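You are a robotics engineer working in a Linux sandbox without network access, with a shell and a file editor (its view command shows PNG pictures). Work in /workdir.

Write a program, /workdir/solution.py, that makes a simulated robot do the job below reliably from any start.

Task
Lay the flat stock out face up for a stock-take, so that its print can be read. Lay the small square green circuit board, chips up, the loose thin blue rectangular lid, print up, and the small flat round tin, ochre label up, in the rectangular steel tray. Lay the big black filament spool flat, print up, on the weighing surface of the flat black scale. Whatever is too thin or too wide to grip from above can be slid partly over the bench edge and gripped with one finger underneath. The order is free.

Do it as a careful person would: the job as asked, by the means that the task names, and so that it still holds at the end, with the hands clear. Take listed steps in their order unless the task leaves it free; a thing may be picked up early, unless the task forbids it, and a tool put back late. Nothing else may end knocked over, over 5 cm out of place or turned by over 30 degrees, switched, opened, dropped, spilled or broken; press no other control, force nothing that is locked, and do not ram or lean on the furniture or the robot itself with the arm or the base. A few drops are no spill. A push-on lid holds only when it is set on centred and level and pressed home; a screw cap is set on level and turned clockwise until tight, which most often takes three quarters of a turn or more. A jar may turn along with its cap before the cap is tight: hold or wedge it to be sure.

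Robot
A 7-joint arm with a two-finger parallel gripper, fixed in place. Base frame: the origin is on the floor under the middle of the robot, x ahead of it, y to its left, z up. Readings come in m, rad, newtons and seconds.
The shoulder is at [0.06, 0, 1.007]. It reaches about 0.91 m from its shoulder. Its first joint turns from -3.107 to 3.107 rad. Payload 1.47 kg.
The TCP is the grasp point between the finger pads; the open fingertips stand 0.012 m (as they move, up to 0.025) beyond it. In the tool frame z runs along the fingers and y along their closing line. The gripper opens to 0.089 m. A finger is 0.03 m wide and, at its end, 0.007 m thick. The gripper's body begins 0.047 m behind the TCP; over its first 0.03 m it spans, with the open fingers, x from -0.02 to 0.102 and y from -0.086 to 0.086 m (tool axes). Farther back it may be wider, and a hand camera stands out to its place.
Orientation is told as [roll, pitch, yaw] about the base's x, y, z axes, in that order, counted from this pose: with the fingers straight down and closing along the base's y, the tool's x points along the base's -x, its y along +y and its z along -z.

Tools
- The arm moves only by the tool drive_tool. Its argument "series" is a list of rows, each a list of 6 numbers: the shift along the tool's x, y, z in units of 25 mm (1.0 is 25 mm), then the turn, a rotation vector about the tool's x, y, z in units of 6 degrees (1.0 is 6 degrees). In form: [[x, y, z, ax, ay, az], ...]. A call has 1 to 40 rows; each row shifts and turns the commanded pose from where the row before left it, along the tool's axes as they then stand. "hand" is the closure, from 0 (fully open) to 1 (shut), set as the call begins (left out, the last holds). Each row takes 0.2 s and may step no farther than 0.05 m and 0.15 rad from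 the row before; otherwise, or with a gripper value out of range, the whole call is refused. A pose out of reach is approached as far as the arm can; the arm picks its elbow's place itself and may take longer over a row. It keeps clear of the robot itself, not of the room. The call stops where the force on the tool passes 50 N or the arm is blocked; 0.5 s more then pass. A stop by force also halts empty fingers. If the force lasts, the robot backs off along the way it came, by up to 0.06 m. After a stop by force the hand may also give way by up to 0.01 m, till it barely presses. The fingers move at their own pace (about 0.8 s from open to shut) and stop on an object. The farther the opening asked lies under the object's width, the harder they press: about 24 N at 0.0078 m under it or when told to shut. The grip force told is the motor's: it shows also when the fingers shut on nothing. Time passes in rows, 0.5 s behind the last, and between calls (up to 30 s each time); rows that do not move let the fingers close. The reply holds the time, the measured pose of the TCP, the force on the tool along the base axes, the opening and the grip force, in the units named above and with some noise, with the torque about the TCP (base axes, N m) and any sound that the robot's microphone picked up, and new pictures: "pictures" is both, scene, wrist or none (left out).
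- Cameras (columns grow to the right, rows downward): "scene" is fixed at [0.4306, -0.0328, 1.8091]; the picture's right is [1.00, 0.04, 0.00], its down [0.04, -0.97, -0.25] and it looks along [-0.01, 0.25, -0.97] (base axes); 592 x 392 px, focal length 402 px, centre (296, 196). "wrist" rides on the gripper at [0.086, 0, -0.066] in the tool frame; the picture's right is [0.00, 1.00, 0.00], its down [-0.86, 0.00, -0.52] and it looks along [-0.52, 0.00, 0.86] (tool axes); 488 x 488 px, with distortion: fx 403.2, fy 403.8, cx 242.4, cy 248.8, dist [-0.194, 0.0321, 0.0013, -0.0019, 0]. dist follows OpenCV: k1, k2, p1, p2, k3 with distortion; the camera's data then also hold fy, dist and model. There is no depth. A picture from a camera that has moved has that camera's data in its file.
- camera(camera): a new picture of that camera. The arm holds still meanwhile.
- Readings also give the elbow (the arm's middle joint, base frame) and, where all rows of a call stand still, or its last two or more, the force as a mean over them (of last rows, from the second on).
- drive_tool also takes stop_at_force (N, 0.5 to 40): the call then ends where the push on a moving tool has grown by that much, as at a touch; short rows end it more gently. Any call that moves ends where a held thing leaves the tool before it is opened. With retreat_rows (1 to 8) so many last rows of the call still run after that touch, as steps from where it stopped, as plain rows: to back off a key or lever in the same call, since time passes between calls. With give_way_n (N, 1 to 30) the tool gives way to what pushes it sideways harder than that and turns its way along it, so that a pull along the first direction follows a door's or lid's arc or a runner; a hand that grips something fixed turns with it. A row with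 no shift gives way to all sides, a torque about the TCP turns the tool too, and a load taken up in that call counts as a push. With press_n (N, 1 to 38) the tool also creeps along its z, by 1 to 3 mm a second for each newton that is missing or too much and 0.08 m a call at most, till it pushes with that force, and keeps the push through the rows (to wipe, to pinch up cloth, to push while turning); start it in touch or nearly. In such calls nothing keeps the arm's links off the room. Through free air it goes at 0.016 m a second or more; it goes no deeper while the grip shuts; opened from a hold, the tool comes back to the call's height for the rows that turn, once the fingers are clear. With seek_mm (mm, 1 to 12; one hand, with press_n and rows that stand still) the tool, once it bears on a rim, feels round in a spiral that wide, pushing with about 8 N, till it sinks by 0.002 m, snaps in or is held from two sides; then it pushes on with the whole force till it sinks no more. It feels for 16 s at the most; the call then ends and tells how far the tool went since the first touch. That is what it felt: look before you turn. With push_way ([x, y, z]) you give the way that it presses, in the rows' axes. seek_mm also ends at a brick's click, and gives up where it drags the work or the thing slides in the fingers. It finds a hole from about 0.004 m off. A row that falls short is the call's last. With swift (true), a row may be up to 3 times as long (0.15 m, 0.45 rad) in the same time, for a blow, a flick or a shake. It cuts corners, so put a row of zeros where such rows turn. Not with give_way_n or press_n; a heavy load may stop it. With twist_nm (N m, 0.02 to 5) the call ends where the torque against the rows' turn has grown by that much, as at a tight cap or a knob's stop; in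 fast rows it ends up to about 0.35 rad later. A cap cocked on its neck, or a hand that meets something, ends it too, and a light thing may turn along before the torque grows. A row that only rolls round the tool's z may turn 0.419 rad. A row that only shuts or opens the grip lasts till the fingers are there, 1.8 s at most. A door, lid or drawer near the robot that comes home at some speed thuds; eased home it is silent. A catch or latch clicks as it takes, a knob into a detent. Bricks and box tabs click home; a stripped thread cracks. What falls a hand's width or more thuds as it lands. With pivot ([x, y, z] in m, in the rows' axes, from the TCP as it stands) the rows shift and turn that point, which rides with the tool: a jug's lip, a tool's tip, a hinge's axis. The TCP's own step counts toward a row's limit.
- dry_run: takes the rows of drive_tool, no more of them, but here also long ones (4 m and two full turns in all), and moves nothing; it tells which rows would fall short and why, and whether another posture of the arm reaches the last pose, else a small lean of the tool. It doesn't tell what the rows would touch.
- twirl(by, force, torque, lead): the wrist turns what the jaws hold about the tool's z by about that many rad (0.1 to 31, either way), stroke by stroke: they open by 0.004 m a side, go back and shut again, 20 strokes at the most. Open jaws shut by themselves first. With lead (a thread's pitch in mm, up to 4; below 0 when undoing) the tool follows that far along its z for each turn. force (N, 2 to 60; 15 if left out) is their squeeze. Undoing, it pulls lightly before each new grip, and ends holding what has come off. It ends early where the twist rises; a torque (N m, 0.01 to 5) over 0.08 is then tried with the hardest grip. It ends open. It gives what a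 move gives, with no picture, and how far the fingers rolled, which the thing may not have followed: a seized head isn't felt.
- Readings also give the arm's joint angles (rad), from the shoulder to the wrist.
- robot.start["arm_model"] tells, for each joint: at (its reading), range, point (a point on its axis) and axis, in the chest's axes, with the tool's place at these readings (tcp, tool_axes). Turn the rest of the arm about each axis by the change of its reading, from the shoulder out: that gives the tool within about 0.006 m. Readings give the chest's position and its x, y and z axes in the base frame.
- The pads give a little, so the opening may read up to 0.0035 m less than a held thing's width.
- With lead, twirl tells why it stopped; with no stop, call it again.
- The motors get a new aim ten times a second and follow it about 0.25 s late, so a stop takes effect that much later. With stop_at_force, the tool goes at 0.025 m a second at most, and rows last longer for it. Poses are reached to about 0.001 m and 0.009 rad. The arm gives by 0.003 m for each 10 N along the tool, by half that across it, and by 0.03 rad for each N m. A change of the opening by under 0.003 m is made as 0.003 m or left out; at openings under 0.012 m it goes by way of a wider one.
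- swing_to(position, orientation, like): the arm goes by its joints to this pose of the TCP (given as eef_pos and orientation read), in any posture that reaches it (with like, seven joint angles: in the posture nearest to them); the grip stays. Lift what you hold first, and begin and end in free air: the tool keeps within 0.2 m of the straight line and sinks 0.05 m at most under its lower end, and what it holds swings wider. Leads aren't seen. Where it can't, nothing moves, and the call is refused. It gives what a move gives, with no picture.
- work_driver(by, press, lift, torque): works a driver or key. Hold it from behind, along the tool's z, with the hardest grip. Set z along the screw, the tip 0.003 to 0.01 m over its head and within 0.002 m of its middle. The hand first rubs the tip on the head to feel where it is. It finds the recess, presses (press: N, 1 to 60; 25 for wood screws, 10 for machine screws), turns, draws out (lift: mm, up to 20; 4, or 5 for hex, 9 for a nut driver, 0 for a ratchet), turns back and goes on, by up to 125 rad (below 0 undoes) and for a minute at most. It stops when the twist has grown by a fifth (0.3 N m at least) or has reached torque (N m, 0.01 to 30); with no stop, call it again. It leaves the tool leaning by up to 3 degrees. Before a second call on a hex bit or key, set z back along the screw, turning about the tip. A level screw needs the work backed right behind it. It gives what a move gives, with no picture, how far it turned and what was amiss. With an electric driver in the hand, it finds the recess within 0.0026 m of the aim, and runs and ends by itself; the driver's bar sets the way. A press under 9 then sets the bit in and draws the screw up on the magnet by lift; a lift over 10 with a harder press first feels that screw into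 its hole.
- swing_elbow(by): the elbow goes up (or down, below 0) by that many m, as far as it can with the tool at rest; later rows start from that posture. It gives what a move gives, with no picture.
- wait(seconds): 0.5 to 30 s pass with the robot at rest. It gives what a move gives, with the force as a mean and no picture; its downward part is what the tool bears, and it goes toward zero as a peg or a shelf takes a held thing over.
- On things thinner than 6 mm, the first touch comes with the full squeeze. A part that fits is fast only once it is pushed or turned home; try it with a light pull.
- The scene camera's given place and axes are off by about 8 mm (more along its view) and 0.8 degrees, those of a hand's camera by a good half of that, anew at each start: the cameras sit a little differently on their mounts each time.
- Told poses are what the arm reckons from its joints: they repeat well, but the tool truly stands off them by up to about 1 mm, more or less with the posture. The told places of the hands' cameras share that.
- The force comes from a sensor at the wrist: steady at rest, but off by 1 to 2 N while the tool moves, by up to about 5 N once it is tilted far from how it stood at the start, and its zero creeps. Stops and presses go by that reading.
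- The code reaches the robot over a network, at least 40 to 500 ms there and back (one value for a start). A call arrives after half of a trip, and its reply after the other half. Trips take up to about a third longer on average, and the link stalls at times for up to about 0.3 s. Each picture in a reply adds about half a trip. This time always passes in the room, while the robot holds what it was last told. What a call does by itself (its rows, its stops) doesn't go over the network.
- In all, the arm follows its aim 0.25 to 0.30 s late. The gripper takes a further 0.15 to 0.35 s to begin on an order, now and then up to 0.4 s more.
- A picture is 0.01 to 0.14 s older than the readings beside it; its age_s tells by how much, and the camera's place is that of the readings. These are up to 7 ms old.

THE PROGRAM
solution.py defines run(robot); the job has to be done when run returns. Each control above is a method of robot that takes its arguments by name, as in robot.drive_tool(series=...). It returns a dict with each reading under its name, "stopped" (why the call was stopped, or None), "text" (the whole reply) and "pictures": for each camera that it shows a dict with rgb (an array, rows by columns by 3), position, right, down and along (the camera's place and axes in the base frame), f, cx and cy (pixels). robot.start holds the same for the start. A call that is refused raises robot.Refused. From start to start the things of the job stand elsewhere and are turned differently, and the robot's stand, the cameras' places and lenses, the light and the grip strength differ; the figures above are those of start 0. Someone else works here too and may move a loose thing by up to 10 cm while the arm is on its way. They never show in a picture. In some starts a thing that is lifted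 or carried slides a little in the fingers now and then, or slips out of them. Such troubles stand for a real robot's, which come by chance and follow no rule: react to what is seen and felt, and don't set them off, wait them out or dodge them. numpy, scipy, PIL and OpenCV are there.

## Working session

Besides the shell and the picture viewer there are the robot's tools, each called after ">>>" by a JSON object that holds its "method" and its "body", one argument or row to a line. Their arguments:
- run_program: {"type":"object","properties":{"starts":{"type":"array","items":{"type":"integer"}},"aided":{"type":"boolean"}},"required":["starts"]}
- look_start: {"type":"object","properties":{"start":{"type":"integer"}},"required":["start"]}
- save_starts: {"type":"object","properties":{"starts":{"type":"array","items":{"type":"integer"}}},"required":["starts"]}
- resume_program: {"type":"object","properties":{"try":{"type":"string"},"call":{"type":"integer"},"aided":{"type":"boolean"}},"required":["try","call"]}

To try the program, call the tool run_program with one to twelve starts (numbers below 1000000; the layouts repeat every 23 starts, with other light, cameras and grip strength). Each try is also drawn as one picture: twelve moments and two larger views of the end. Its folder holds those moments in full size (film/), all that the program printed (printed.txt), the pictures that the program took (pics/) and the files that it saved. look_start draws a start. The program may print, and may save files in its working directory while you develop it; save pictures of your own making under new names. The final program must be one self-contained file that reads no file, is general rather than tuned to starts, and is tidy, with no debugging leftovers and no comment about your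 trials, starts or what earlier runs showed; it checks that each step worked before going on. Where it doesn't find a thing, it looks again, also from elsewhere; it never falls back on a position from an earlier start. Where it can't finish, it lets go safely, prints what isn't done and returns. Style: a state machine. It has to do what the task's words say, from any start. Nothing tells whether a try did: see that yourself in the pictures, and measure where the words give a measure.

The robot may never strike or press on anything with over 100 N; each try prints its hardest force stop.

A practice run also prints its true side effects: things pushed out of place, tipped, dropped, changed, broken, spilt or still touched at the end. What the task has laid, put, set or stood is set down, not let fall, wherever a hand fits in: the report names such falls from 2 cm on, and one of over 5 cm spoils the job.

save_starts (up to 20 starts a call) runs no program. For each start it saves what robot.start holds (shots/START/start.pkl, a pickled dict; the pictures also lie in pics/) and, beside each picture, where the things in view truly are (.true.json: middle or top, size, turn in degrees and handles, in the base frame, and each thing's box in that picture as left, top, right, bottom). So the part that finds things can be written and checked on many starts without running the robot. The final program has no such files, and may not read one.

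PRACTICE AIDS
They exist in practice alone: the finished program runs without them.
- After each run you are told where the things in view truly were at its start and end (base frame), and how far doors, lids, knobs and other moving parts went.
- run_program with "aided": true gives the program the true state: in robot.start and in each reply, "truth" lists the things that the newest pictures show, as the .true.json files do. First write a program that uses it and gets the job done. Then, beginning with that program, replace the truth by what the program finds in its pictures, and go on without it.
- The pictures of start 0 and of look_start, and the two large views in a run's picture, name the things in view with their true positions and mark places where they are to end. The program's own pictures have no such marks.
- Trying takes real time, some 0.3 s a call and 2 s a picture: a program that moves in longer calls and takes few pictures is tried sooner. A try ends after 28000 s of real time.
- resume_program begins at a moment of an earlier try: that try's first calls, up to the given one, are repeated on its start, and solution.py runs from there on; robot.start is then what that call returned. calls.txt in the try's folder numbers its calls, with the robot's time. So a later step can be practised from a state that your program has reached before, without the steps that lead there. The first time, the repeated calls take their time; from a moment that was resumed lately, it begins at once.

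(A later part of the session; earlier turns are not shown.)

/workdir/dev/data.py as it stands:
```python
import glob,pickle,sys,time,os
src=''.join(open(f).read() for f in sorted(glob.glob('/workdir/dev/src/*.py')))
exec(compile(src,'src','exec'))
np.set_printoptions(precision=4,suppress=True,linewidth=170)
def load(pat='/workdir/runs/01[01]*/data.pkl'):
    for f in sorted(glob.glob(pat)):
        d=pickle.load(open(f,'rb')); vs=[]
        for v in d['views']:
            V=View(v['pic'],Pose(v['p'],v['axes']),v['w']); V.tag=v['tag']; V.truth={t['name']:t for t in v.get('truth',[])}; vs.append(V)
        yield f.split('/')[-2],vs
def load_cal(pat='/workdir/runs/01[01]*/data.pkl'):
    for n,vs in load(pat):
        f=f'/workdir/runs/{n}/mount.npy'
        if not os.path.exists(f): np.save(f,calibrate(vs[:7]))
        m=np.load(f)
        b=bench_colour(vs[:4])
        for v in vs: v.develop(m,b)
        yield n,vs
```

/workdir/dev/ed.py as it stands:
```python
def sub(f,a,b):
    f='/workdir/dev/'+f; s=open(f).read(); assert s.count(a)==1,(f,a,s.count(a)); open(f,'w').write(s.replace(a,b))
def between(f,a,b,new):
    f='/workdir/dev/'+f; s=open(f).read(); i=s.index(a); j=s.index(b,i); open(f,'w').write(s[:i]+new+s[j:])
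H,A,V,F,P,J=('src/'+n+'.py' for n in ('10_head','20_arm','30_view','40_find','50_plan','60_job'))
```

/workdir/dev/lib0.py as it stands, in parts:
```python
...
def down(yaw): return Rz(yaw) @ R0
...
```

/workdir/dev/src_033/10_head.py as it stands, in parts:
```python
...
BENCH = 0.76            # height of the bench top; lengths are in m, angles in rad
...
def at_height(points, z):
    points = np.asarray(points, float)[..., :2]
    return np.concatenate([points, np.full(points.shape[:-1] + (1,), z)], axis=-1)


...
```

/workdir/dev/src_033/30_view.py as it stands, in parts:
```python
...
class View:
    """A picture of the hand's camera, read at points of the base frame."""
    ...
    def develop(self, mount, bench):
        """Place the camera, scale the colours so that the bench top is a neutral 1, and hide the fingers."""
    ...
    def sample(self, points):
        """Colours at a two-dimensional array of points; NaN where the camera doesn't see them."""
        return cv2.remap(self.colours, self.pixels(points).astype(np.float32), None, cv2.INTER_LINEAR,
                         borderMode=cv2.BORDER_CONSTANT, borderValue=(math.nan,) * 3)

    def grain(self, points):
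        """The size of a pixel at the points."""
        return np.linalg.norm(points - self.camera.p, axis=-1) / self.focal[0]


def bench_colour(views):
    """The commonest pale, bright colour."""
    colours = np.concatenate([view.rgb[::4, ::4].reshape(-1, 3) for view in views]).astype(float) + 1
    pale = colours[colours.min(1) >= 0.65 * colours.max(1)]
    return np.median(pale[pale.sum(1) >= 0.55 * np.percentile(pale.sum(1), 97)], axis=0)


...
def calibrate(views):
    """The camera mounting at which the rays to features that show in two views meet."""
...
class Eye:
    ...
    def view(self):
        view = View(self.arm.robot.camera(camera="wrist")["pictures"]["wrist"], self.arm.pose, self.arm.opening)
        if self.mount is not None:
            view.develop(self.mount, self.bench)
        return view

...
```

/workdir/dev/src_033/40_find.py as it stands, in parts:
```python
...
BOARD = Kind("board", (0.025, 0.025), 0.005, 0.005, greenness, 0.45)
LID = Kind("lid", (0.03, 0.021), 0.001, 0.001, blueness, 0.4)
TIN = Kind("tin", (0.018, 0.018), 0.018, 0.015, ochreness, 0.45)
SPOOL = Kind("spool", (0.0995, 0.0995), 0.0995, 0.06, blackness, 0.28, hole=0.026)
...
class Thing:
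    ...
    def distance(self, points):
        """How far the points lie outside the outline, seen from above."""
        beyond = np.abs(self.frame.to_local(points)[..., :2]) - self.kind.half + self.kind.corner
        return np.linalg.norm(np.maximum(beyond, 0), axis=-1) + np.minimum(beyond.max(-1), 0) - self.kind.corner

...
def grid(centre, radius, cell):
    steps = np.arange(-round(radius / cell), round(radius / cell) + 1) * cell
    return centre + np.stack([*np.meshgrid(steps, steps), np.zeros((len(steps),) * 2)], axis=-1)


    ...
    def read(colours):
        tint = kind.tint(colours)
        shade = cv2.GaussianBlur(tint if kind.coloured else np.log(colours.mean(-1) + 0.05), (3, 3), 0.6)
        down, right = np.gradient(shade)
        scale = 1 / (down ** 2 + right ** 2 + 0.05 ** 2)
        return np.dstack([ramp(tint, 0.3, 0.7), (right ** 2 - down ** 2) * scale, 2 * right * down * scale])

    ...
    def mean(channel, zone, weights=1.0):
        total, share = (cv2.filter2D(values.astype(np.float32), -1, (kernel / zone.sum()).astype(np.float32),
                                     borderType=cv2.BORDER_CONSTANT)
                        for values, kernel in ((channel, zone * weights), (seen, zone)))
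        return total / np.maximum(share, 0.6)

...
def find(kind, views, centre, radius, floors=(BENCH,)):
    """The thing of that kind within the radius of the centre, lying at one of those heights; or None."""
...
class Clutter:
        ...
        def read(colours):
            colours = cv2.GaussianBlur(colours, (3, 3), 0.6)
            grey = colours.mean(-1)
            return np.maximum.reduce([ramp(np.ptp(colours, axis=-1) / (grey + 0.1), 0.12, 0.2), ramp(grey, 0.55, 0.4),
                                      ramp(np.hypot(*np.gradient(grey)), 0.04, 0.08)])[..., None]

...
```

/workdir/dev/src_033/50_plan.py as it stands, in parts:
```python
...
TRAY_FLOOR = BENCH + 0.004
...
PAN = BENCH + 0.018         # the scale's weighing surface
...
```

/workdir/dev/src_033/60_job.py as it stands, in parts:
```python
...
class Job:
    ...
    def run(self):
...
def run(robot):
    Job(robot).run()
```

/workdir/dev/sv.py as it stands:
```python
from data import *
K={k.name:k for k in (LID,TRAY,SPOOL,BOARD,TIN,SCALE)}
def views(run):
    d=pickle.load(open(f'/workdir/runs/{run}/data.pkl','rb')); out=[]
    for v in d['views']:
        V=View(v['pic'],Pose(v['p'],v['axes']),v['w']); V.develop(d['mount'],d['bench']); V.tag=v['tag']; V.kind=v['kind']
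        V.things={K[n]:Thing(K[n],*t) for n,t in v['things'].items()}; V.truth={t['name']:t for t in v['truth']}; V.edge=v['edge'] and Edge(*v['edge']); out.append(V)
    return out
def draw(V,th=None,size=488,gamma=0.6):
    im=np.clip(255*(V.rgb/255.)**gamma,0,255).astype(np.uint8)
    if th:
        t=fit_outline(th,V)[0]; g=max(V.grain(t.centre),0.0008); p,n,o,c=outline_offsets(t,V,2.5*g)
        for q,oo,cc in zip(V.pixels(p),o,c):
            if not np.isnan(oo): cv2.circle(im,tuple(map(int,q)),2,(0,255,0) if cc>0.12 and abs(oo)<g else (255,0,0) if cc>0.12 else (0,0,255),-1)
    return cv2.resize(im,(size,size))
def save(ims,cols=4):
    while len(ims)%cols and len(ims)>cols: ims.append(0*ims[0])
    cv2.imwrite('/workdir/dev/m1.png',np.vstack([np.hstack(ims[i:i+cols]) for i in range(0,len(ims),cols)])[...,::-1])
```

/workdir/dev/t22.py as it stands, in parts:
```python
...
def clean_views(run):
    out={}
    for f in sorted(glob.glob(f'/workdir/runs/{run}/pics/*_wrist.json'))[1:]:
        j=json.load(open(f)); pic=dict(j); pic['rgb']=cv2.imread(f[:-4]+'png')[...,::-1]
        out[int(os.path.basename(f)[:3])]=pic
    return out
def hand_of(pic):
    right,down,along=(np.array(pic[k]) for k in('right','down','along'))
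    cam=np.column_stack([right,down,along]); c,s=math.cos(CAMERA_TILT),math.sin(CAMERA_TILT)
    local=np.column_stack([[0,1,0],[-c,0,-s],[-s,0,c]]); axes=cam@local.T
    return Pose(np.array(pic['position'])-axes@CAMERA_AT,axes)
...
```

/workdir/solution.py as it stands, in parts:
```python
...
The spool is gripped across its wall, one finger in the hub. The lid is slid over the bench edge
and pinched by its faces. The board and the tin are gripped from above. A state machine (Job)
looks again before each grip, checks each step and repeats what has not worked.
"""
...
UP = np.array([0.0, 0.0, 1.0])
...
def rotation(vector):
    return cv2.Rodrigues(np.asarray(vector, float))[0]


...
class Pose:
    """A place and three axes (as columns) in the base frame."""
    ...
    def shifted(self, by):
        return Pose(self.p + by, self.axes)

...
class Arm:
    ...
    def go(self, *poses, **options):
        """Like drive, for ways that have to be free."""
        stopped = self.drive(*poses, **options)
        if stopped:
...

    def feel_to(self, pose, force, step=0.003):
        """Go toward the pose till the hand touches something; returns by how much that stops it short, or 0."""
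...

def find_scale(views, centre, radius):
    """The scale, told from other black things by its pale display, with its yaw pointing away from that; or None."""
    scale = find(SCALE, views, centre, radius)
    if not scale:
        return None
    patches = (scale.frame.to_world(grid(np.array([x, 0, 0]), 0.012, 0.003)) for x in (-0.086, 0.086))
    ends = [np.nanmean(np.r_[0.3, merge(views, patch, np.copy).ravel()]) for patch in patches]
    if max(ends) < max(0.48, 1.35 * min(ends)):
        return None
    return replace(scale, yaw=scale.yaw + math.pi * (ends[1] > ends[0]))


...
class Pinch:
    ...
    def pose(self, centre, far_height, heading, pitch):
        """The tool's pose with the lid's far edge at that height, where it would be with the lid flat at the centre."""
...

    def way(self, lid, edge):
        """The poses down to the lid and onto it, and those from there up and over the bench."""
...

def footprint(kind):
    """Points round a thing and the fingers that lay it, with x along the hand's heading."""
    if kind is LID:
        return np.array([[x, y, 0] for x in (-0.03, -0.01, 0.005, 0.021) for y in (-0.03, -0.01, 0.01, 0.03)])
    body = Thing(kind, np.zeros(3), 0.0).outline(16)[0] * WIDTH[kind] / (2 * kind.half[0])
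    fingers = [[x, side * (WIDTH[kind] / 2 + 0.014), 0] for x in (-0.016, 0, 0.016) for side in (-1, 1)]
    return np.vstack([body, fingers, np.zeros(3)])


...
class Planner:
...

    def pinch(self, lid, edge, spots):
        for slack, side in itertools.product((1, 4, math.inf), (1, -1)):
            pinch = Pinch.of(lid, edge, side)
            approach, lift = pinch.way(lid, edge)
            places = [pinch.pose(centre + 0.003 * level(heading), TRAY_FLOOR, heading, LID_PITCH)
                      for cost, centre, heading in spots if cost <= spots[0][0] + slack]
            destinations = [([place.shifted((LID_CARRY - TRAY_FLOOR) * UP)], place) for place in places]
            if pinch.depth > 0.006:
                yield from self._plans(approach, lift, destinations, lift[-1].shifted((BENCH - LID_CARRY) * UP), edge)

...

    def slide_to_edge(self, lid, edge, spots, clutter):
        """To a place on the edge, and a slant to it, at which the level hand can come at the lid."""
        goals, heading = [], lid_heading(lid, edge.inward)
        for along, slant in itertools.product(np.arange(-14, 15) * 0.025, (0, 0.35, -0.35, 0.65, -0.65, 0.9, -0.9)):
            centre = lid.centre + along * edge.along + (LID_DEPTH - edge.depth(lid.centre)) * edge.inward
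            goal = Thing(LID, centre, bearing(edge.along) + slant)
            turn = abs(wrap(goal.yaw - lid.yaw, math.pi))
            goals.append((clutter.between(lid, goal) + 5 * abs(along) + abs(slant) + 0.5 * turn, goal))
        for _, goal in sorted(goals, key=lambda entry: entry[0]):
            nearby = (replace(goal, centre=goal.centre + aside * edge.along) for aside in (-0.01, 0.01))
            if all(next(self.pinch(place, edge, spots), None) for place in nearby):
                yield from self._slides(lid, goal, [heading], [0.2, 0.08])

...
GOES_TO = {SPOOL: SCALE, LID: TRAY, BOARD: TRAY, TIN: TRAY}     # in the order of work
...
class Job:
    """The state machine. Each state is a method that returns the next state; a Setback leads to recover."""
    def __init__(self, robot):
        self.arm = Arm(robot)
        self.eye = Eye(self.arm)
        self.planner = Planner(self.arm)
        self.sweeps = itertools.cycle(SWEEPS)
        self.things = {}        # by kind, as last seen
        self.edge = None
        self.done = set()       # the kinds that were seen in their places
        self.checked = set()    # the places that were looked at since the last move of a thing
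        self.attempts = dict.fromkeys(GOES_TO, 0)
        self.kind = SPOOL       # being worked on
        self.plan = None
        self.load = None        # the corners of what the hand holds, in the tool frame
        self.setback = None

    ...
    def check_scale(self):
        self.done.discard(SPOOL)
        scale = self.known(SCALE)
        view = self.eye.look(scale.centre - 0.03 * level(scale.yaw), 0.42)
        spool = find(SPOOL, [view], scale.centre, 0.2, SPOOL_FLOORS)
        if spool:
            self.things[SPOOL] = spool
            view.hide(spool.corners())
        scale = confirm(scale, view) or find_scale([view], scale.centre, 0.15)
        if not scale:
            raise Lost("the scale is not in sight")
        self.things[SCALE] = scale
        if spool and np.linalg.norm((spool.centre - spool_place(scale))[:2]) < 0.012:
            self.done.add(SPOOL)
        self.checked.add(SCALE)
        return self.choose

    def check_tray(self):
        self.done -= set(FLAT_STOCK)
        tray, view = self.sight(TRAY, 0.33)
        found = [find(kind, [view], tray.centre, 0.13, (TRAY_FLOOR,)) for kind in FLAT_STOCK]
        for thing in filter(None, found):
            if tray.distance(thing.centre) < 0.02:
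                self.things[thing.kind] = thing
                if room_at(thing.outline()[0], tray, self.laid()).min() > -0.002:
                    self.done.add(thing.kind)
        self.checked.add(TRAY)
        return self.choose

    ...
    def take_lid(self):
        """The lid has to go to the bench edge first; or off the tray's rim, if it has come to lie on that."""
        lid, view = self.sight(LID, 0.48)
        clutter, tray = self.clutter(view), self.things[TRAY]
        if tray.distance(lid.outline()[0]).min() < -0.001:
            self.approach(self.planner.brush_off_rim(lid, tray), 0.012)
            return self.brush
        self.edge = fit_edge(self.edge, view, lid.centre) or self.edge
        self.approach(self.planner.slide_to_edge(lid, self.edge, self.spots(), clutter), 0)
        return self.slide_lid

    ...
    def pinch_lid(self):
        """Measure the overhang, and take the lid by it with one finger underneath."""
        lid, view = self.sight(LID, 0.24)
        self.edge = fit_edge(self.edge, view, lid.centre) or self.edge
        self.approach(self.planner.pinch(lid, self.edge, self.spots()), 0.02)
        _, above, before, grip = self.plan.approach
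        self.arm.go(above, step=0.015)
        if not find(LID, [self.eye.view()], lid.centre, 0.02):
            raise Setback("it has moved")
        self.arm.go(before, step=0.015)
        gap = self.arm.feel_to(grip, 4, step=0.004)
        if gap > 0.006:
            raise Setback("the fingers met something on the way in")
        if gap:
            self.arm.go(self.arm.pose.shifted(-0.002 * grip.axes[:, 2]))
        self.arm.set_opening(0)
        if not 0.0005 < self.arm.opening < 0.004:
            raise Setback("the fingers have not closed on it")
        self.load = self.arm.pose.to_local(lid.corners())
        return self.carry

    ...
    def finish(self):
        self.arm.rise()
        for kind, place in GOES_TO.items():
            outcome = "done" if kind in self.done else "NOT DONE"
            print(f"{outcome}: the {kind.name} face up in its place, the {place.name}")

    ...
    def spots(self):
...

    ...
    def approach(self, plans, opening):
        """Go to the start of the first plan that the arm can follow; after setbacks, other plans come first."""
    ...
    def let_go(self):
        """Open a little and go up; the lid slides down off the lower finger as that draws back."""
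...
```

View /workdir/dev/m2.png

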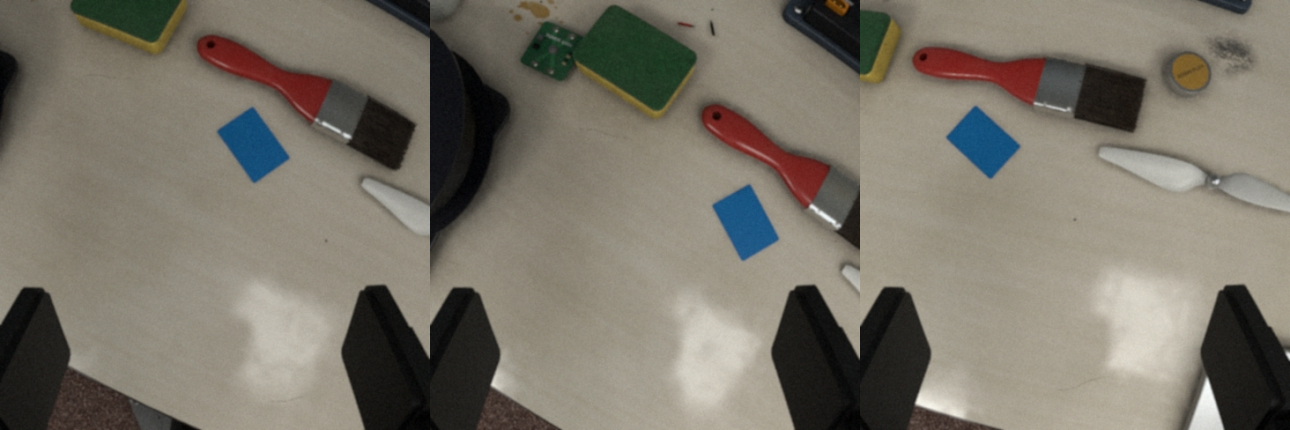

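```bash
cd /workdir/dev && cat > t26.py <<'E'
from t22 import *
from multiprocessing import Pool
def marks(thing,view):
    points=grid(thing.centre,max(thing.kind.half),view.grain(thing.centre))
    tint=thing.kind.tint(view.sample(points))[thing.distance(points)<-0.004]
    q=np.nanpercentile(tint,[0.2,1,50]); return [round(float(x),2) for x in (q[0]/q[2],q[1]/q[2],q[2],np.isnan(tint).mean())]
def one(run):
    P=clean_views(run); keys=sorted(P); out=[]
    first=[View(P[k],hand_of(P[k]),0.0887) for k in keys[:8]]; bench=bench_colour(first[:5])
    for v in first: v.develop(np.zeros(6),bench)
    mount=calibrate(first)
    def V(k,w=0.0887):
        v=View(P[k],hand_of(P[k]),w); v.develop(mount,bench); return v
    for k in keys[8:]:
        z=P[k]['position'][2]; a=np.array(P[k]['along']); d=(z-BENCH)/-a[2] if a[2]<-0.5 else 0
        c=at_height(np.array(P[k]['position'])+d*a,BENCH)
        for tag,dd,w in (('pinch',0.24,0),('take',0.48,0.0887)):
            if abs(d-dd-0.001)<0.004:
                v=V(k,w); t=find(LID,[v],c,0.03)
                if t: out.append((tag,'lid',run,k,marks(t,v)))
    if run.startswith('039'):
        for k in keys[-40:]:
            if P[k]['position'][2]>1.0:
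                v=V(k); t=find(LID,[v],np.array([0.58,0.215,BENCH]),0.02)
                if t: out.append(('down %.2f'%np.linalg.norm(t.centre-v.camera.p),'lid',run,k,marks(t,v)))
        return out
    for k in keys[-2:]:
        v=V(k,0.06); a=v.camera.axes[:,2]; c=at_height(v.camera.p+a*(v.camera.p[2]-BENCH)/-a[2],BENCH)
        for kind in (LID,BOARD,TIN,SPOOL):
            t=find(kind,[v],c,0.13,(PAN,) if kind is SPOOL else (TRAY_FLOOR,))
            if t: out.append(('end',kind.name,run,k,marks(t,v)))
    return out
if __name__=='__main__':
    runs=[os.path.basename(r) for r in sorted(glob.glob('/workdir/runs/03[23459]_*'))]
    with Pool(6) as p: R=sum(p.map(one,runs),[])
    pickle.dump(R,open('faces.pkl','wb'))
    for key in sorted({r[:2] for r in R}):
        m=np.array([r[4] for r in R if r[:2]==key]); print(key,len(m),'min',m.min(0),'med',np.median(m,0),'max',m.max(0))
E
nproc; OMP_NUM_THREADS=1 timeout 560 python t26.py
```

```text
2
('down 0.33', 'lid') 1 min [0.97 0.97 1.22 0.  ] med [0.97 0.97 1.22 0.  ] max [0.97 0.97 1.22 0.  ]
('down 0.34', 'lid') 2 min [0.97 0.97 1.14 0.  ] med [0.97  0.97  1.195 0.   ] max [0.97 0.97 1.25 0.  ]
('end', 'board') 36 min [0.04 0.09 0.76 0.  ] med [0.08 0.12 0.92 0.  ] max [0.13 0.19 1.08 0.  ]
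('end', 'lid') 37 min [0.33 0.39 1.04 0.  ] med [0.51 0.54 1.13 0.  ] max [0.57 0.6  1.27 0.  ]
('end', 'spool') 37 min [-0.06  0.19  1.12  0.  ] med [0.02 0.26 1.15 0.  ] max [0.12 0.34 1.2  0.01]
('end', 'tin') 37 min [0.6  0.63 1.   0.  ] med [0.65 0.68 1.08 0.  ] max [0.7  0.73 1.17 0.  ]
('pinch', 'lid') 48 min [0.38 0.41 1.06 0.  ] med [0.45 0.49 1.11 0.04] max [0.48 0.52 1.21 0.17]
('take', 'lid') 47 min [0.51 0.55 1.09 0.  ] med [0.56 0.59 1.15 0.  ] max [0.6  0.63 1.2  0.  ]
```

```bash
cd /workdir/dev && python - <<'E'
from ed import *
sub(F,'''def find_scale(''','''def is_face_down(thing, view):
    """Whether its top is all in sight and plain, with no print or chips standing out."""
    points = grid(thing.centre, max(thing.kind.half), view.grain(thing.centre))
    tints = thing.kind.tint(view.sample(points))[thing.distance(points) < -0.004]
    return bool(np.isfinite(tints).all() and np.percentile(tints, 1) > 0.85 * np.median(tints))


def find_scale(''')
sub(P,'''def footprint(kind):''','''def half_roll(pose, way):
    """The poses that turn the pinched lid over, a little higher while it stands on edge."""
    return [Pose(pose.p + rise * UP, pose.axes @ rotation([0, 0, way * angle]))
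            for rise, angle in ((0.025, math.pi / 2), (0, math.pi))]


def footprint(kind):''')
sub(P,'''    def pinch(self, lid, edge, spots):
        for slack''','''    def pinch(self, lid, edge, spots, face_down):
        """From the edge to the tray; a lid that lies face down is turned over, with the camera going over the top."""
        for slack''')
sub(P,'''            approach, lift = pinch.way(lid, edge)
''','''            approach, lift = pinch.way(lid, edge)
            if face_down:
                pinch, lift = replace(pinch, side=-side), lift + half_roll(lift[-1], -side)
''')
sub(P,"def slide_to_edge(self, lid, edge, spots, clutter):","def slide_to_edge(self, lid, edge, spots, face_down, clutter):")
sub(P,"next(self.pinch(place, edge, spots), None)","next(self.pinch(place, edge, spots, face_down), None)")
sub(J,'''        self.attempts = dict.fromkeys(GOES_TO, 0)
''','''        self.face_down = dict.fromkeys(GOES_TO, False)
        self.attempts = dict.fromkeys(GOES_TO, 0)
''')
sub(J,'''            self.things[SPOOL] = spool
            view.hide''','''            self.things[SPOOL], self.face_down[SPOOL] = spool, is_face_down(spool, view)
            view.hide''')
sub(J,'''                self.things[thing.kind] = thing
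                if room_at''','''                self.things[thing.kind], self.face_down[thing.kind] = thing, is_face_down(thing, view)
                if room_at''')
sub(J,'''        self.approach(self.planner.slide_to_edge(lid, self.edge, self.spots(), clutter), 0)''',
'''        self.face_down[LID] = is_face_down(lid, view)
        self.approach(self.planner.slide_to_edge(lid, self.edge, self.spots(), self.face_down[LID], clutter), 0)''')
sub(J,"self.planner.pinch(lid, self.edge, self.spots()), 0.02)","self.planner.pinch(lid, self.edge, self.spots(), self.face_down[LID]), 0.02)")
sub(J,'''"done" if kind in self.done else''','''"done" if kind in self.done and not self.face_down[kind] else''')
sub(H,'''and pinched by its faces. The board and the tin are gripped from above. A state machine (Job)
looks again before each grip, checks each step and repeats what has not worked.''','''and pinched by its faces, and turned over if it lies face down. The board and the tin are gripped
from above. A state machine (Job) looks again before each grip, checks each step and repeats what
has not worked.''')
E
cat > flip_test.py <<'E'

# ======== practice-only test: the lid is first laid face down on the bench
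def run(robot):
    g=globals(); real=g.setdefault('_real',is_face_down); job=Job(robot); arm=job.arm; first=[True]; carry0=job.carry
    def fake(thing,view):
        r=real(thing,view)
        if thing.kind is LID: print('face down?',r,'(forced)' if first[0] else '')
        return True if first[0] and thing.kind is LID else r
    g['is_face_down']=fake
    def carry():
        if job.kind is LID: print('lid carry of',len(job.plan.carry),'poses at',round(robot.wait(seconds=0.5)['clock']))
        if job.kind is LID and first[0]:
            arm.go(*job.plan.carry[:-1],step=0.015,turn=0.07); first[0]=False
            arm.feel_to(job.plan.home.shifted(-0.005*UP),2,step=0.002); job.let_go()
            return job.choose
        return carry0()
    carry.__name__='carry'; job.carry=carry
    job.run()
E
cat src/*.py flip_test.py > ../solution.py; python -m py_compile ../solution.py; awk 'length>120' src/*.py
cat > t27.py <<'E'
from sv import *
R=[]
for f in sorted(glob.glob('/workdir/runs/0[123]*/data.pkl')):
    run=f.split('/')[-2]
    try: vs=views(run)
    except Exception as e: continue
    for v in vs:
        if v.tag=='take_lid' and v.camera.p[2]>1.15:
            a=v.camera.axes[:,2]; c=at_height(v.camera.p+a*(v.camera.p[2]-BENCH)/-a[2],BENCH); t=find(LID,[v],c,0.14)
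            if t:
                p=grid(t.centre,0.03,v.grain(t.centre)); x=LID.tint(v.sample(p))[t.distance(p)<-0.004]
                R.append((round(float(np.nanpercentile(x,1)/np.nanmedian(x)),2),run,is_face_down(t,v)))
print(len(R),sorted(R)[-6:])
E
OMP_NUM_THREADS=1 timeout 500 python t27.py
```

```text
41 [(0.59, '027_start22', False), (0.59, '030_start19', False), (0.59, '031_start28', False), (0.6, '029_start22', False), (0.6, '031_start28', False), (0.61, '027_start22', False)]
```

>>> {"method": "run_program", "body": {
  "starts": [0,5,9,16]
}}

```text
start 0: the program ran to its end; ended at 384 s after 176 calls; force stops 0; side effects: none; picture: runs/040_start0/film.png
truly, at the start (base frame, m): power board middle [0.827, 0.237, 0.765], turned -57.0 degrees; steel charging tray middle [0.658, -0.035, 0.767], turned -45.0 degrees; screw box lid middle [0.516, 0.106, 0.761], turned -45.0 degrees; flux tin middle [0.742, 0.031, 0.767], turned 14.0 degrees; black filament spool middle [0.324, 0.291, 0.79], turned -49.0 degrees; kitchen scale pan top [0.235, 0.497, 0.778], turned -45.0 degrees
truly, at the end (base frame, m): power board middle [0.661, -0.031, 0.769], turned -106.0 degrees; steel charging tray middle [0.658, -0.035, 0.767], turned -45.0 degrees; screw box lid middle [0.694, -0.093, 0.765], turned -134.0 degrees; flux tin middle [0.613, -0.003, 0.771], turned -61.0 degrees; black filament spool middle [0.239, 0.501, 0.808], turned -50.0 degrees; kitchen scale pan top [0.235, 0.497, 0.778], turned -45.0 degrees; flux remover button middle [0.29, 0.651, 0.893], slid to -0.0 (shut 0.0, open 0.003); kitchen scale tare button middle [0.201, 0.385, 0.779], slid to -0.0 (shut 0.0, open 0.002); kitchen scale middle [0.223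, 0.484, 0.769], turned -45.0 degrees; flux remover can middle [0.29, 0.651, 0.822], turned -45.0 degrees; sponge middle [0.474, 0.516, 0.776]
truly, parts that move: flux remover button slides from 0 (shut) to 3 (open) mm: -0 at the start, -0 to -0 on the way, -0 at the end; thrust stand arm key slides from 0 (shut) to 2 (open) mm: -0 at the start, -0 to -0 on the way, -0 at the end; thrust stand throttle dial turns from 0 (shut) to 180 (open) degrees: 0 at the start, 0 to 0 on the way, 0 at the end; checker load key slides from 0 (shut) to 2 (open) mm: -0 at the start, -0 to -0 on the way, -0 at the end; kitchen scale tare button slides from 0 (shut) to 2 (open) mm: -0 at the start, -0 to -0 on the way, -0 at the end; tape drawer slides from 0 (shut) to 320 (open) mm: 0 at the start, 0 to 0 on the way, 0 at the end; spares drawer slides from 0 (shut) to 320 (open) mm: 0 at the start, 0 to 0 on the way, 0 at the end; tool drawer slides from 0 (shut) to 320 (open) mm: 0 at the start, 0 to 0 on the way, 0 at the end
face down? False (forced)
lid carry of 7 poses at 164
face down? True 
lid carry of 7 poses at 253
face down? False 
face down? False 
face down? False 
done: the spool face up in its place, the scale
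done: the lid face up in its place, the tray
done: the board face up in its place, the tray
done: the tin face up in its place, the tray

start 5: the program ran to its end; ended at 396 s after 188 calls; force stops 0; side effects: none; picture: runs/040_start5/film.png
truly, at the start (base frame, m): power board middle [0.882, -0.016, 0.765], turned -65.0 degrees; steel charging tray middle [0.798, -0.133, 0.767], turned -57.0 degrees; screw box lid middle [0.516, 0.106, 0.761], turned -45.0 degrees; flux tin middle [0.589, 0.001, 0.767], turned -119.0 degrees; black filament spool middle [0.448, 0.262, 0.79], turned -137.0 degrees; kitchen scale pan top [0.235, 0.497, 0.778], turned -45.0 degrees; sponge middle [0.474, 0.516, 0.776]; paint brush middle [0.605, 0.378, 0.768], turned -45.0 degrees; kitchen scale tare button middle [0.201, 0.385, 0.779], slid to -0.0 (shut 0.0, open 0.002); flux remover button middle [0.29, 0.651, 0.893], slid to -0.0 (shut 0.0, open 0.003); kitchen scale middle [0.223, 0.484, 0.769], turned -45.0 degrees; wire offcut middle [0.53, 0.551, 0.761], turned -25.0 degrees; wire offcut middle [0.556, 0.541, 0.761], turned 85.0 degrees; flux remover can middle [0.29, 0.651, 0.822], turned -45.0 degrees; white propeller middle [0.704, 0.209, 0.769], turned -45.0 degrees
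truly, at the end (base frame, m): power board middle [0.758, -0.088, 0.769], turned -146.0 degrees; steel charging tray middle [0.798, -0.133, 0.767], turned -57.0 degrees; screw box lid middle [0.835, -0.169, 0.765], turned 63.0 degrees; flux tin middle [0.788, -0.135, 0.771], turned -116.0 degrees; black filament spool middle [0.235, 0.501, 0.808], turned -138.0 degrees; kitchen scale pan top [0.235, 0.497, 0.778], turned -45.0 degrees; flux remover button middle [0.29, 0.651, 0.893], slid to -0.0 (shut 0.0, open 0.003); kitchen scale tare button middle [0.201, 0.385, 0.779], slid to -0.0 (shut 0.0, open 0.002); kitchen scale middle [0.223, 0.484, 0.769], turned -45.0 degrees; flux remover can middle [0.29, 0.651, 0.822], turned -45.0 degrees; sponge middle [0.474, 0.516, 0.776]
truly, parts that move: kitchen scale tare button slides from 0 (shut) to 2 (open) mm: -0 at the start, -0 to -0 on the way, -0 at the end; flux remover button slides from 0 (shut) to 3 (open) mm: -0 at the start, -0 to -0 on the way, -0 at the end; thrust stand arm key slides from 0 (shut) to 2 (open) mm: -0 at the start, -0 to -0 on the way, -0 at the end; thrust stand throttle dial turns from 0 (shut) to 180 (open) degrees: 0 at the start, 0 to 0 on the way, 0 at the end; checker load key slides from 0 (shut) to 2 (open) mm: -0 at the start, -0 to -0 on the way, -0 at the end; tape drawer slides from 0 (shut) to 320 (open) mm: 0 at the start, 0 to 0 on the way, 0 at the end; spares drawer slides from 0 (shut) to 320 (open) mm: 0 at the start, 0 to 0 on the way, 0 at the end; radio throttle stick turns from -25 (shut) to 25 (open) degrees: -25 at the start, -25 to -25 on the way, -25 at the end
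face down? False (forced)
lid carry of 7 poses at 170
face down? False 
lid carry of 5 poses at 259
face down? True 
board, grip: it has moved
face down? True 
face down? True 
face down? True 
done: the spool face up in its place, the scale
NOT DONE: the lid face up in its place, the tray
done: the board face up in its place, the tray
done: the tin face up in its place, the tray

start 9: the program ran to its end; ended at 524 s after 265 calls; force stops 0; side effects: none; picture: runs/040_start9/film.png
truly, at the start (base frame, m): power board middle [0.748, -0.027, 0.765], turned 165.0 degrees; steel charging tray middle [0.797, -0.249, 0.767], turned -138.0 degrees; screw box lid middle [0.516, 0.036, 0.761], turned -45.0 degrees; flux tin middle [0.53, -0.046, 0.767], turned -159.0 degrees; black filament spool middle [0.403, 0.242, 0.79], turned 118.0 degrees; kitchen scale pan top [0.235, 0.426, 0.778], turned -45.0 degrees
truly, at the end (base frame, m): power board middle [0.813, -0.211, 0.769], turned 146.0 degrees; steel charging tray middle [0.797, -0.249, 0.767], turned -138.0 degrees; screw box lid middle [0.76, -0.274, 0.765], turned -124.0 degrees; flux tin middle [0.854, -0.24, 0.771], turned -171.0 degrees; black filament spool middle [0.238, 0.429, 0.808], turned 117.0 degrees; kitchen scale pan top [0.235, 0.426, 0.778], turned -45.0 degrees; kitchen scale tare button middle [0.201, 0.314, 0.779], slid to -0.0 (shut 0.0, open 0.002); flux remover button middle [0.29, 0.58, 0.893], slid to -0.0 (shut 0.0, open 0.003); kitchen scale middle [0.223, 0.414, 0.769], turned -45.0 degrees; flux remover can middle [0.29, 0.58, 0.822], turned -45.0 degrees; sponge middle [0.474, 0.446, 0.776]
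truly, parts that move: flux remover button slides from 0 (shut) to 3 (open) mm: -0 at the start, -0 to -0 on the way, -0 at the end; thrust stand throttle dial turns from 0 (shut) to 180 (open) degrees: 0 at the start, 0 to 0 on the way, 0 at the end; thrust stand arm key slides from 0 (shut) to 2 (open) mm: -0 at the start, -0 to -0 on the way, -0 at the end; kitchen scale tare button slides from 0 (shut) to 2 (open) mm: -0 at the start, -0 to -0 on the way, -0 at the end; radio throttle stick turns from -25 (shut) to 25 (open) degrees: -25 at the start, -25 to -25 on the way, -25 at the end; checker load key slides from 0 (shut) to 2 (open) mm: -0 at the start, -0 to -0 on the way, -0 at the end; tool drawer slides from 0 (shut) to 320 (open) mm: 0 at the start, 0 to 0 on the way, 0 at the end; tape drawer slides from 0 (shut) to 320 (open) mm: 0 at the start, 0 to 0 on the way, 0 at the end
face down? False (forced)
lid carry of 7 poses at 147
lid, carry: stopped in row 14: the held thing left the tool; the commanded pose is now the measured one
face down? False (forced)
lid carry of 7 poses at 241
face down? True 
lid carry of 7 poses at 322
lid, carry: stopped in row 18: the held thing left the tool; the commanded pose is now the measured one
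face down? False 
lid carry of 5 poses at 421
face down? False 
face down? False 
face down? False 
done: the spool face up in its place, the scale
done: the lid face up in its place, the tray
done: the board face up in its place, the tray
done: the tin face up in its place, the tray

start 16: the program ran to its end; ended at 462 s after 208 calls; force stops 0; side effects: none; picture: runs/040_start16/film.png
truly, at the start (base frame, m): power board middle [0.689, 0.313, 0.765], turned -88.0 degrees; steel charging tray middle [0.614, 0.018, 0.767], turned 162.0 degrees; screw box lid middle [0.375, 0.177, 0.761], turned -45.0 degrees; flux tin middle [0.529, 0.205, 0.767], turned -99.0 degrees; black filament spool middle [0.262, 0.375, 0.79], turned -74.0 degrees; kitchen scale pan top [0.094, 0.568, 0.778], turned -45.0 degrees; white propeller middle [0.562, 0.279, 0.769], turned -45.0 degrees; paint brush middle [0.463, 0.449, 0.768], turned -45.0 degrees; thrust stand arm key middle [0.632, 0.516, 0.797], slid to -0.0 (shut 0.0, open 0.002); thrust stand throttle dial middle [0.677, 0.479, 0.805], turned to 0.0 degrees (shut 0.0, open 180.0); sponge middle [0.332, 0.587, 0.776]; battery checker middle [0.718, 0.18, 0.774], turned -45.0 degrees; checker load key middle [0.737, 0.15, 0.783], slid to -0.0 (shut 0.0, open 0.002)
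truly, at the end (base frame, m): power board middle [0.565, 0.038, 0.769], turned -93.0 degrees; steel charging tray middle [0.615, 0.018, 0.767], turned 162.0 degrees; screw box lid middle [0.666, -0.012, 0.765], turned -123.0 degrees; flux tin middle [0.623, 0.023, 0.771], turned 176.0 degrees; black filament spool middle [0.095, 0.568, 0.808], turned -75.0 degrees; kitchen scale pan top [0.094, 0.568, 0.778], turned -45.0 degrees; flux remover button middle [0.148, 0.721, 0.893], slid to -0.0 (shut 0.0, open 0.003); kitchen scale tare button middle [0.059, 0.455, 0.779], slid to -0.0 (shut 0.0, open 0.002); kitchen scale middle [0.081, 0.555, 0.769], turned -45.0 degrees; flux remover can middle [0.148, 0.721, 0.822], turned -45.0 degrees; sponge middle [0.332, 0.587, 0.776]
truly, parts that move: thrust stand arm key slides from 0 (shut) to 2 (open) mm: -0 at the start, -0 to -0 on the way, -0 at the end; thrust stand throttle dial turns from 0 (shut) to 180 (open) degrees: 0 at the start, 0 to 0 on the way, 0 at the end; checker load key slides from 0 (shut) to 2 (open) mm: -0 at the start, -0 to -0 on the way, -0 at the end; flux remover button slides from 0 (shut) to 3 (open) mm: -0 at the start, -0 to -0 on the way, -0 at the end; kitchen scale tare button slides from 0 (shut) to 2 (open) mm: -0 at the start, -0 to -0 on the way, -0 at the end; charger start key slides from 0 (shut) to 2 (open) mm: -0 at the start, -0 to -0 on the way, -0 at the end; radio throttle stick turns from -25 (shut) to 25 (open) degrees: -25 at the start, -25 to -25 on the way, -25 at the end; charger stop key slides from 0 (shut) to 2 (open) mm: -0 at the start, -0 to -0 on the way, -0 at the end
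face down? False (forced)
lid carry of 7 poses at 180
face down? True 
lid carry of 7 poses at 275
face down? False 
face down? False 
tin, grip: stopped in row 5: the held thing left the tool; the commanded pose is now the measured one
face down? False 
face down? False 
done: the spool face up in its place, the scale
done: the lid face up in its place, the tray
done: the board face up in its place, the tray
done: the tin face up in its place, the tray
```

```bash
cd /workdir && cp dev/solution_033.py solution.py && cd dev && cat > t28.py <<'E'
from t22 import *
ims=[]
for run in ('040_start5','040_start0','040_start16','040_start9'):
    P=clean_views(run); keys=sorted(P)
    first=[View(P[k],hand_of(P[k]),0.0887) for k in keys[:8]]; bench=bench_colour(first[:5])
    for v in first: v.develop(np.zeros(6),bench)
    mount=calibrate(first)
    for k in keys[8:]:
        z=P[k]['position'][2]; a=np.array(P[k]['along']); d=(z-BENCH)/-a[2] if a[2]<-0.5 else 0
        c=at_height(np.array(P[k]['position'])+d*a,BENCH)
        for tag,dd,w in (('pinch',0.24,0),('take',0.48,0.013)):
            if abs(d-dd-0.001)<0.004:
                v=View(P[k],hand_of(P[k]),w); v.develop(mount,bench); t=find(LID,[v],c,0.14)
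                if t:
                    p=grid(t.centre,0.03,v.grain(t.centre)); x=LID.tint(v.sample(p))[t.distance(p)<-0.004]
                    print(run,k,tag,'ratio %.2f'%(np.nanpercentile(x,1)/np.nanmedian(x)),'hidden %.2f'%np.isnan(x).mean(),'off',np.round(t.centre-c,3))
                    if run=='040_start5': ims.append(draw(v,t,size=320,gamma=1))
save(ims,4)
E
OMP_NUM_THREADS=1 python t28.py
```

```text
040_start5 56 take ratio 0.58 hidden 0.00 off [-0.001 -0.001  0.001]
040_start5 81 pinch ratio 0.48 hidden 0.00 off [-0.001 -0.005  0.001]
040_start5 108 take ratio 0.69 hidden 0.00 off [0.032 0.041 0.001]
040_start5 129 pinch ratio 0.95 hidden 0.00 off [-0.    -0.005  0.001]
040_start0 56 take ratio 0.59 hidden 0.00 off [-0.004  0.002  0.001]
040_start0 81 pinch ratio 0.49 hidden 0.04 off [-0.003 -0.     0.001]
040_start0 108 take ratio 0.97 hidden 0.00 off [0.004 0.049 0.001]
040_start0 128 pinch ratio 0.95 hidden 0.02 off [-0.    -0.     0.001]
040_start16 54 take ratio 0.58 hidden 0.00 off [0.    0.001 0.001]
040_start16 84 pinch ratio 0.48 hidden 0.03 off [-0.001  0.003  0.001]
040_start16 111 take ratio 0.96 hidden 0.00 off [0.037 0.035 0.001]
040_start16 132 pinch ratio 0.96 hidden 0.03 off [-0.001  0.002  0.001]
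040_start9 56 take ratio 0.59 hidden 0.00 off [-0.002  0.002  0.001]
040_start9 80 pinch ratio 0.49 hidden 0.07 off [0.    0.    0.001]
040_start9 113 take ratio 0.59 hidden 0.00 off [0.024 0.023 0.001]
040_start9 133 pinch ratio 0.49 hidden 0.06 off [0.    0.001 0.001]
040_start9 159 take ratio 0.97 hidden 0.00 off [0.034 0.034 0.001]
040_start9 178 pinch ratio 0.95 hidden 0.06 off [ 0.    -0.     0.001]
040_start9 209 take ratio 0.60 hidden 0.00 off [-0.002  0.001  0.001]
040_start9 228 pinch ratio 0.49 hidden 0.06 off [0.001 0.001 0.001]
```

View /workdir/dev/m1.png

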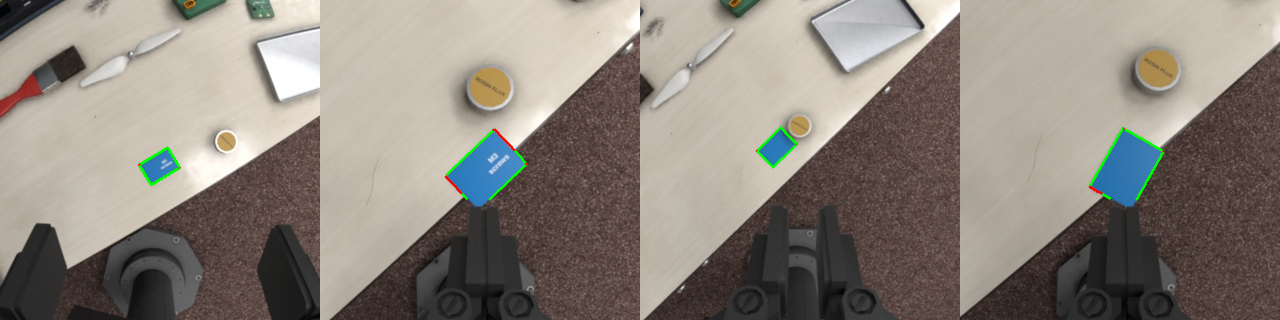

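```bash
cd /workdir/dev && python - <<'E'
s=open('t26.py').read()
i=s.index('def marks'); j=s.index('def one')
s=s[:i]+'''def marks(thing,view):
    points=grid(thing.centre,max(thing.kind.half),0.001)
    tint,top=thing.kind.tint(view.sample(points)),thing.distance(points)<-0.004
    m=cv2.morphologyEx(np.nan_to_num(tint),cv2.MORPH_BLACKHAT,np.ones((11,11)))
    return [round(float(x),2) for x in (np.percentile(m[top],99),np.nanpercentile(tint[top],1)/np.nanmedian(tint[top]),np.isnan(tint[top]).mean())]
'''+s[j:]
s=s.replace("find(LID,[v],c,0.03)","find(LID,[v],c,0.1)").replace("glob.glob('/workdir/runs/03[23459]_*')","glob.glob('/workdir/runs/03[23459]_*')+glob.glob('/workdir/runs/040_*')").replace('Pool(6)','Pool(2)')
s=s[:s.index("    for key in sorted")]+'''    for key in sorted({r[:2] for r in R}):
        m=np.array(sorted(r[4][0] for r in R if r[:2]==key)); print(key,len(m),m[:8],np.median(m),m[-1])
    print([r for r in R if r[4][0]<0.25])
'''
open('t29.py','w').write(s)
E
OMP_NUM_THREADS=1 timeout 560 python t29.py
```

```text
('down 0.33', 'lid') 1 [0.04] 0.04 0.04
('down 0.34', 'lid') 2 [0.03 0.04] 0.035 0.04
('end', 'board') 40 [0.8  0.88 0.89 0.9  0.9  0.93 0.96 0.99] 1.0950000000000002 1.34
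('end', 'lid') 41 [0.01 0.39 0.39 0.4  0.41 0.42 0.42 0.43] 0.46 0.71
('end', 'spool') 41 [0.79 0.8  0.8  0.81 0.82 0.82 0.82 0.82] 0.84 0.93
('end', 'tin') 41 [0.32 0.33 0.34 0.34 0.34 0.34 0.35 0.35] 0.37 0.42
('pinch', 'lid') 58 [0.01 0.02 0.02 0.49 0.5  0.5  0.5  0.51] 0.55 1.15
('take', 'lid') 60 [0.02 0.02 0.03 0.04 0.31 0.32 0.33 0.33] 0.36 0.44
[('down 0.33', 'lid', '039_start2', 116, [0.04, 0.97, 0.0]), ('down 0.34', 'lid', '039_start2', 145, [0.04, 0.97, 0.0]), ('down 0.34', 'lid', '039_start2', 175, [0.03, 0.97, 0.0]), ('take', 'lid', '040_start0', 108, [0.02, 0.97, 0.0]), ('take', 'lid', '040_start16', 111, [0.03, 0.96, 0.0]), ('pinch', 'lid', '040_start16', 132, [0.02, 0.96, 0.03]), ('take', 'lid', '040_start5', 108, [0.04, 0.71, 0.0]), ('pinch', 'lid', '040_start5', 129, [0.01, 0.95, 0.0]), ('end', 'lid', '040_start5', 219, [0.01, 0.96, 0.0]), ('take', 'lid', '040_start9', 159, [0.02, 0.97, 0.0]), ('pinch', 'lid', '040_start9', 178, [0.02, 0.95, 0.07])]
```

```bash
cd /workdir/dev && python - <<'E'
from ed import *
between(F,'def is_face_down','def find_scale(','''def is_face_down(thing, view):
    """Whether its top is all in sight and plain: print and chips are small gaps in its tint, shadows are not."""
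    points = grid(thing.centre, max(thing.kind.half), 0.001)
    tint, top = thing.kind.tint(view.sample(points)), thing.distance(points) < -0.004
    gaps = cv2.morphologyEx(np.nan_to_num(tint), cv2.MORPH_BLACKHAT, np.ones((11, 11)))
    return bool(np.isfinite(tint[top]).all() and np.percentile(gaps[top], 99) < 0.12)


''')
E
cat src/*.py flip_test.py > ../solution.py; python -m py_compile ../solution.py; awk 'length>120' src/*.py
```

```text
(no output)
```

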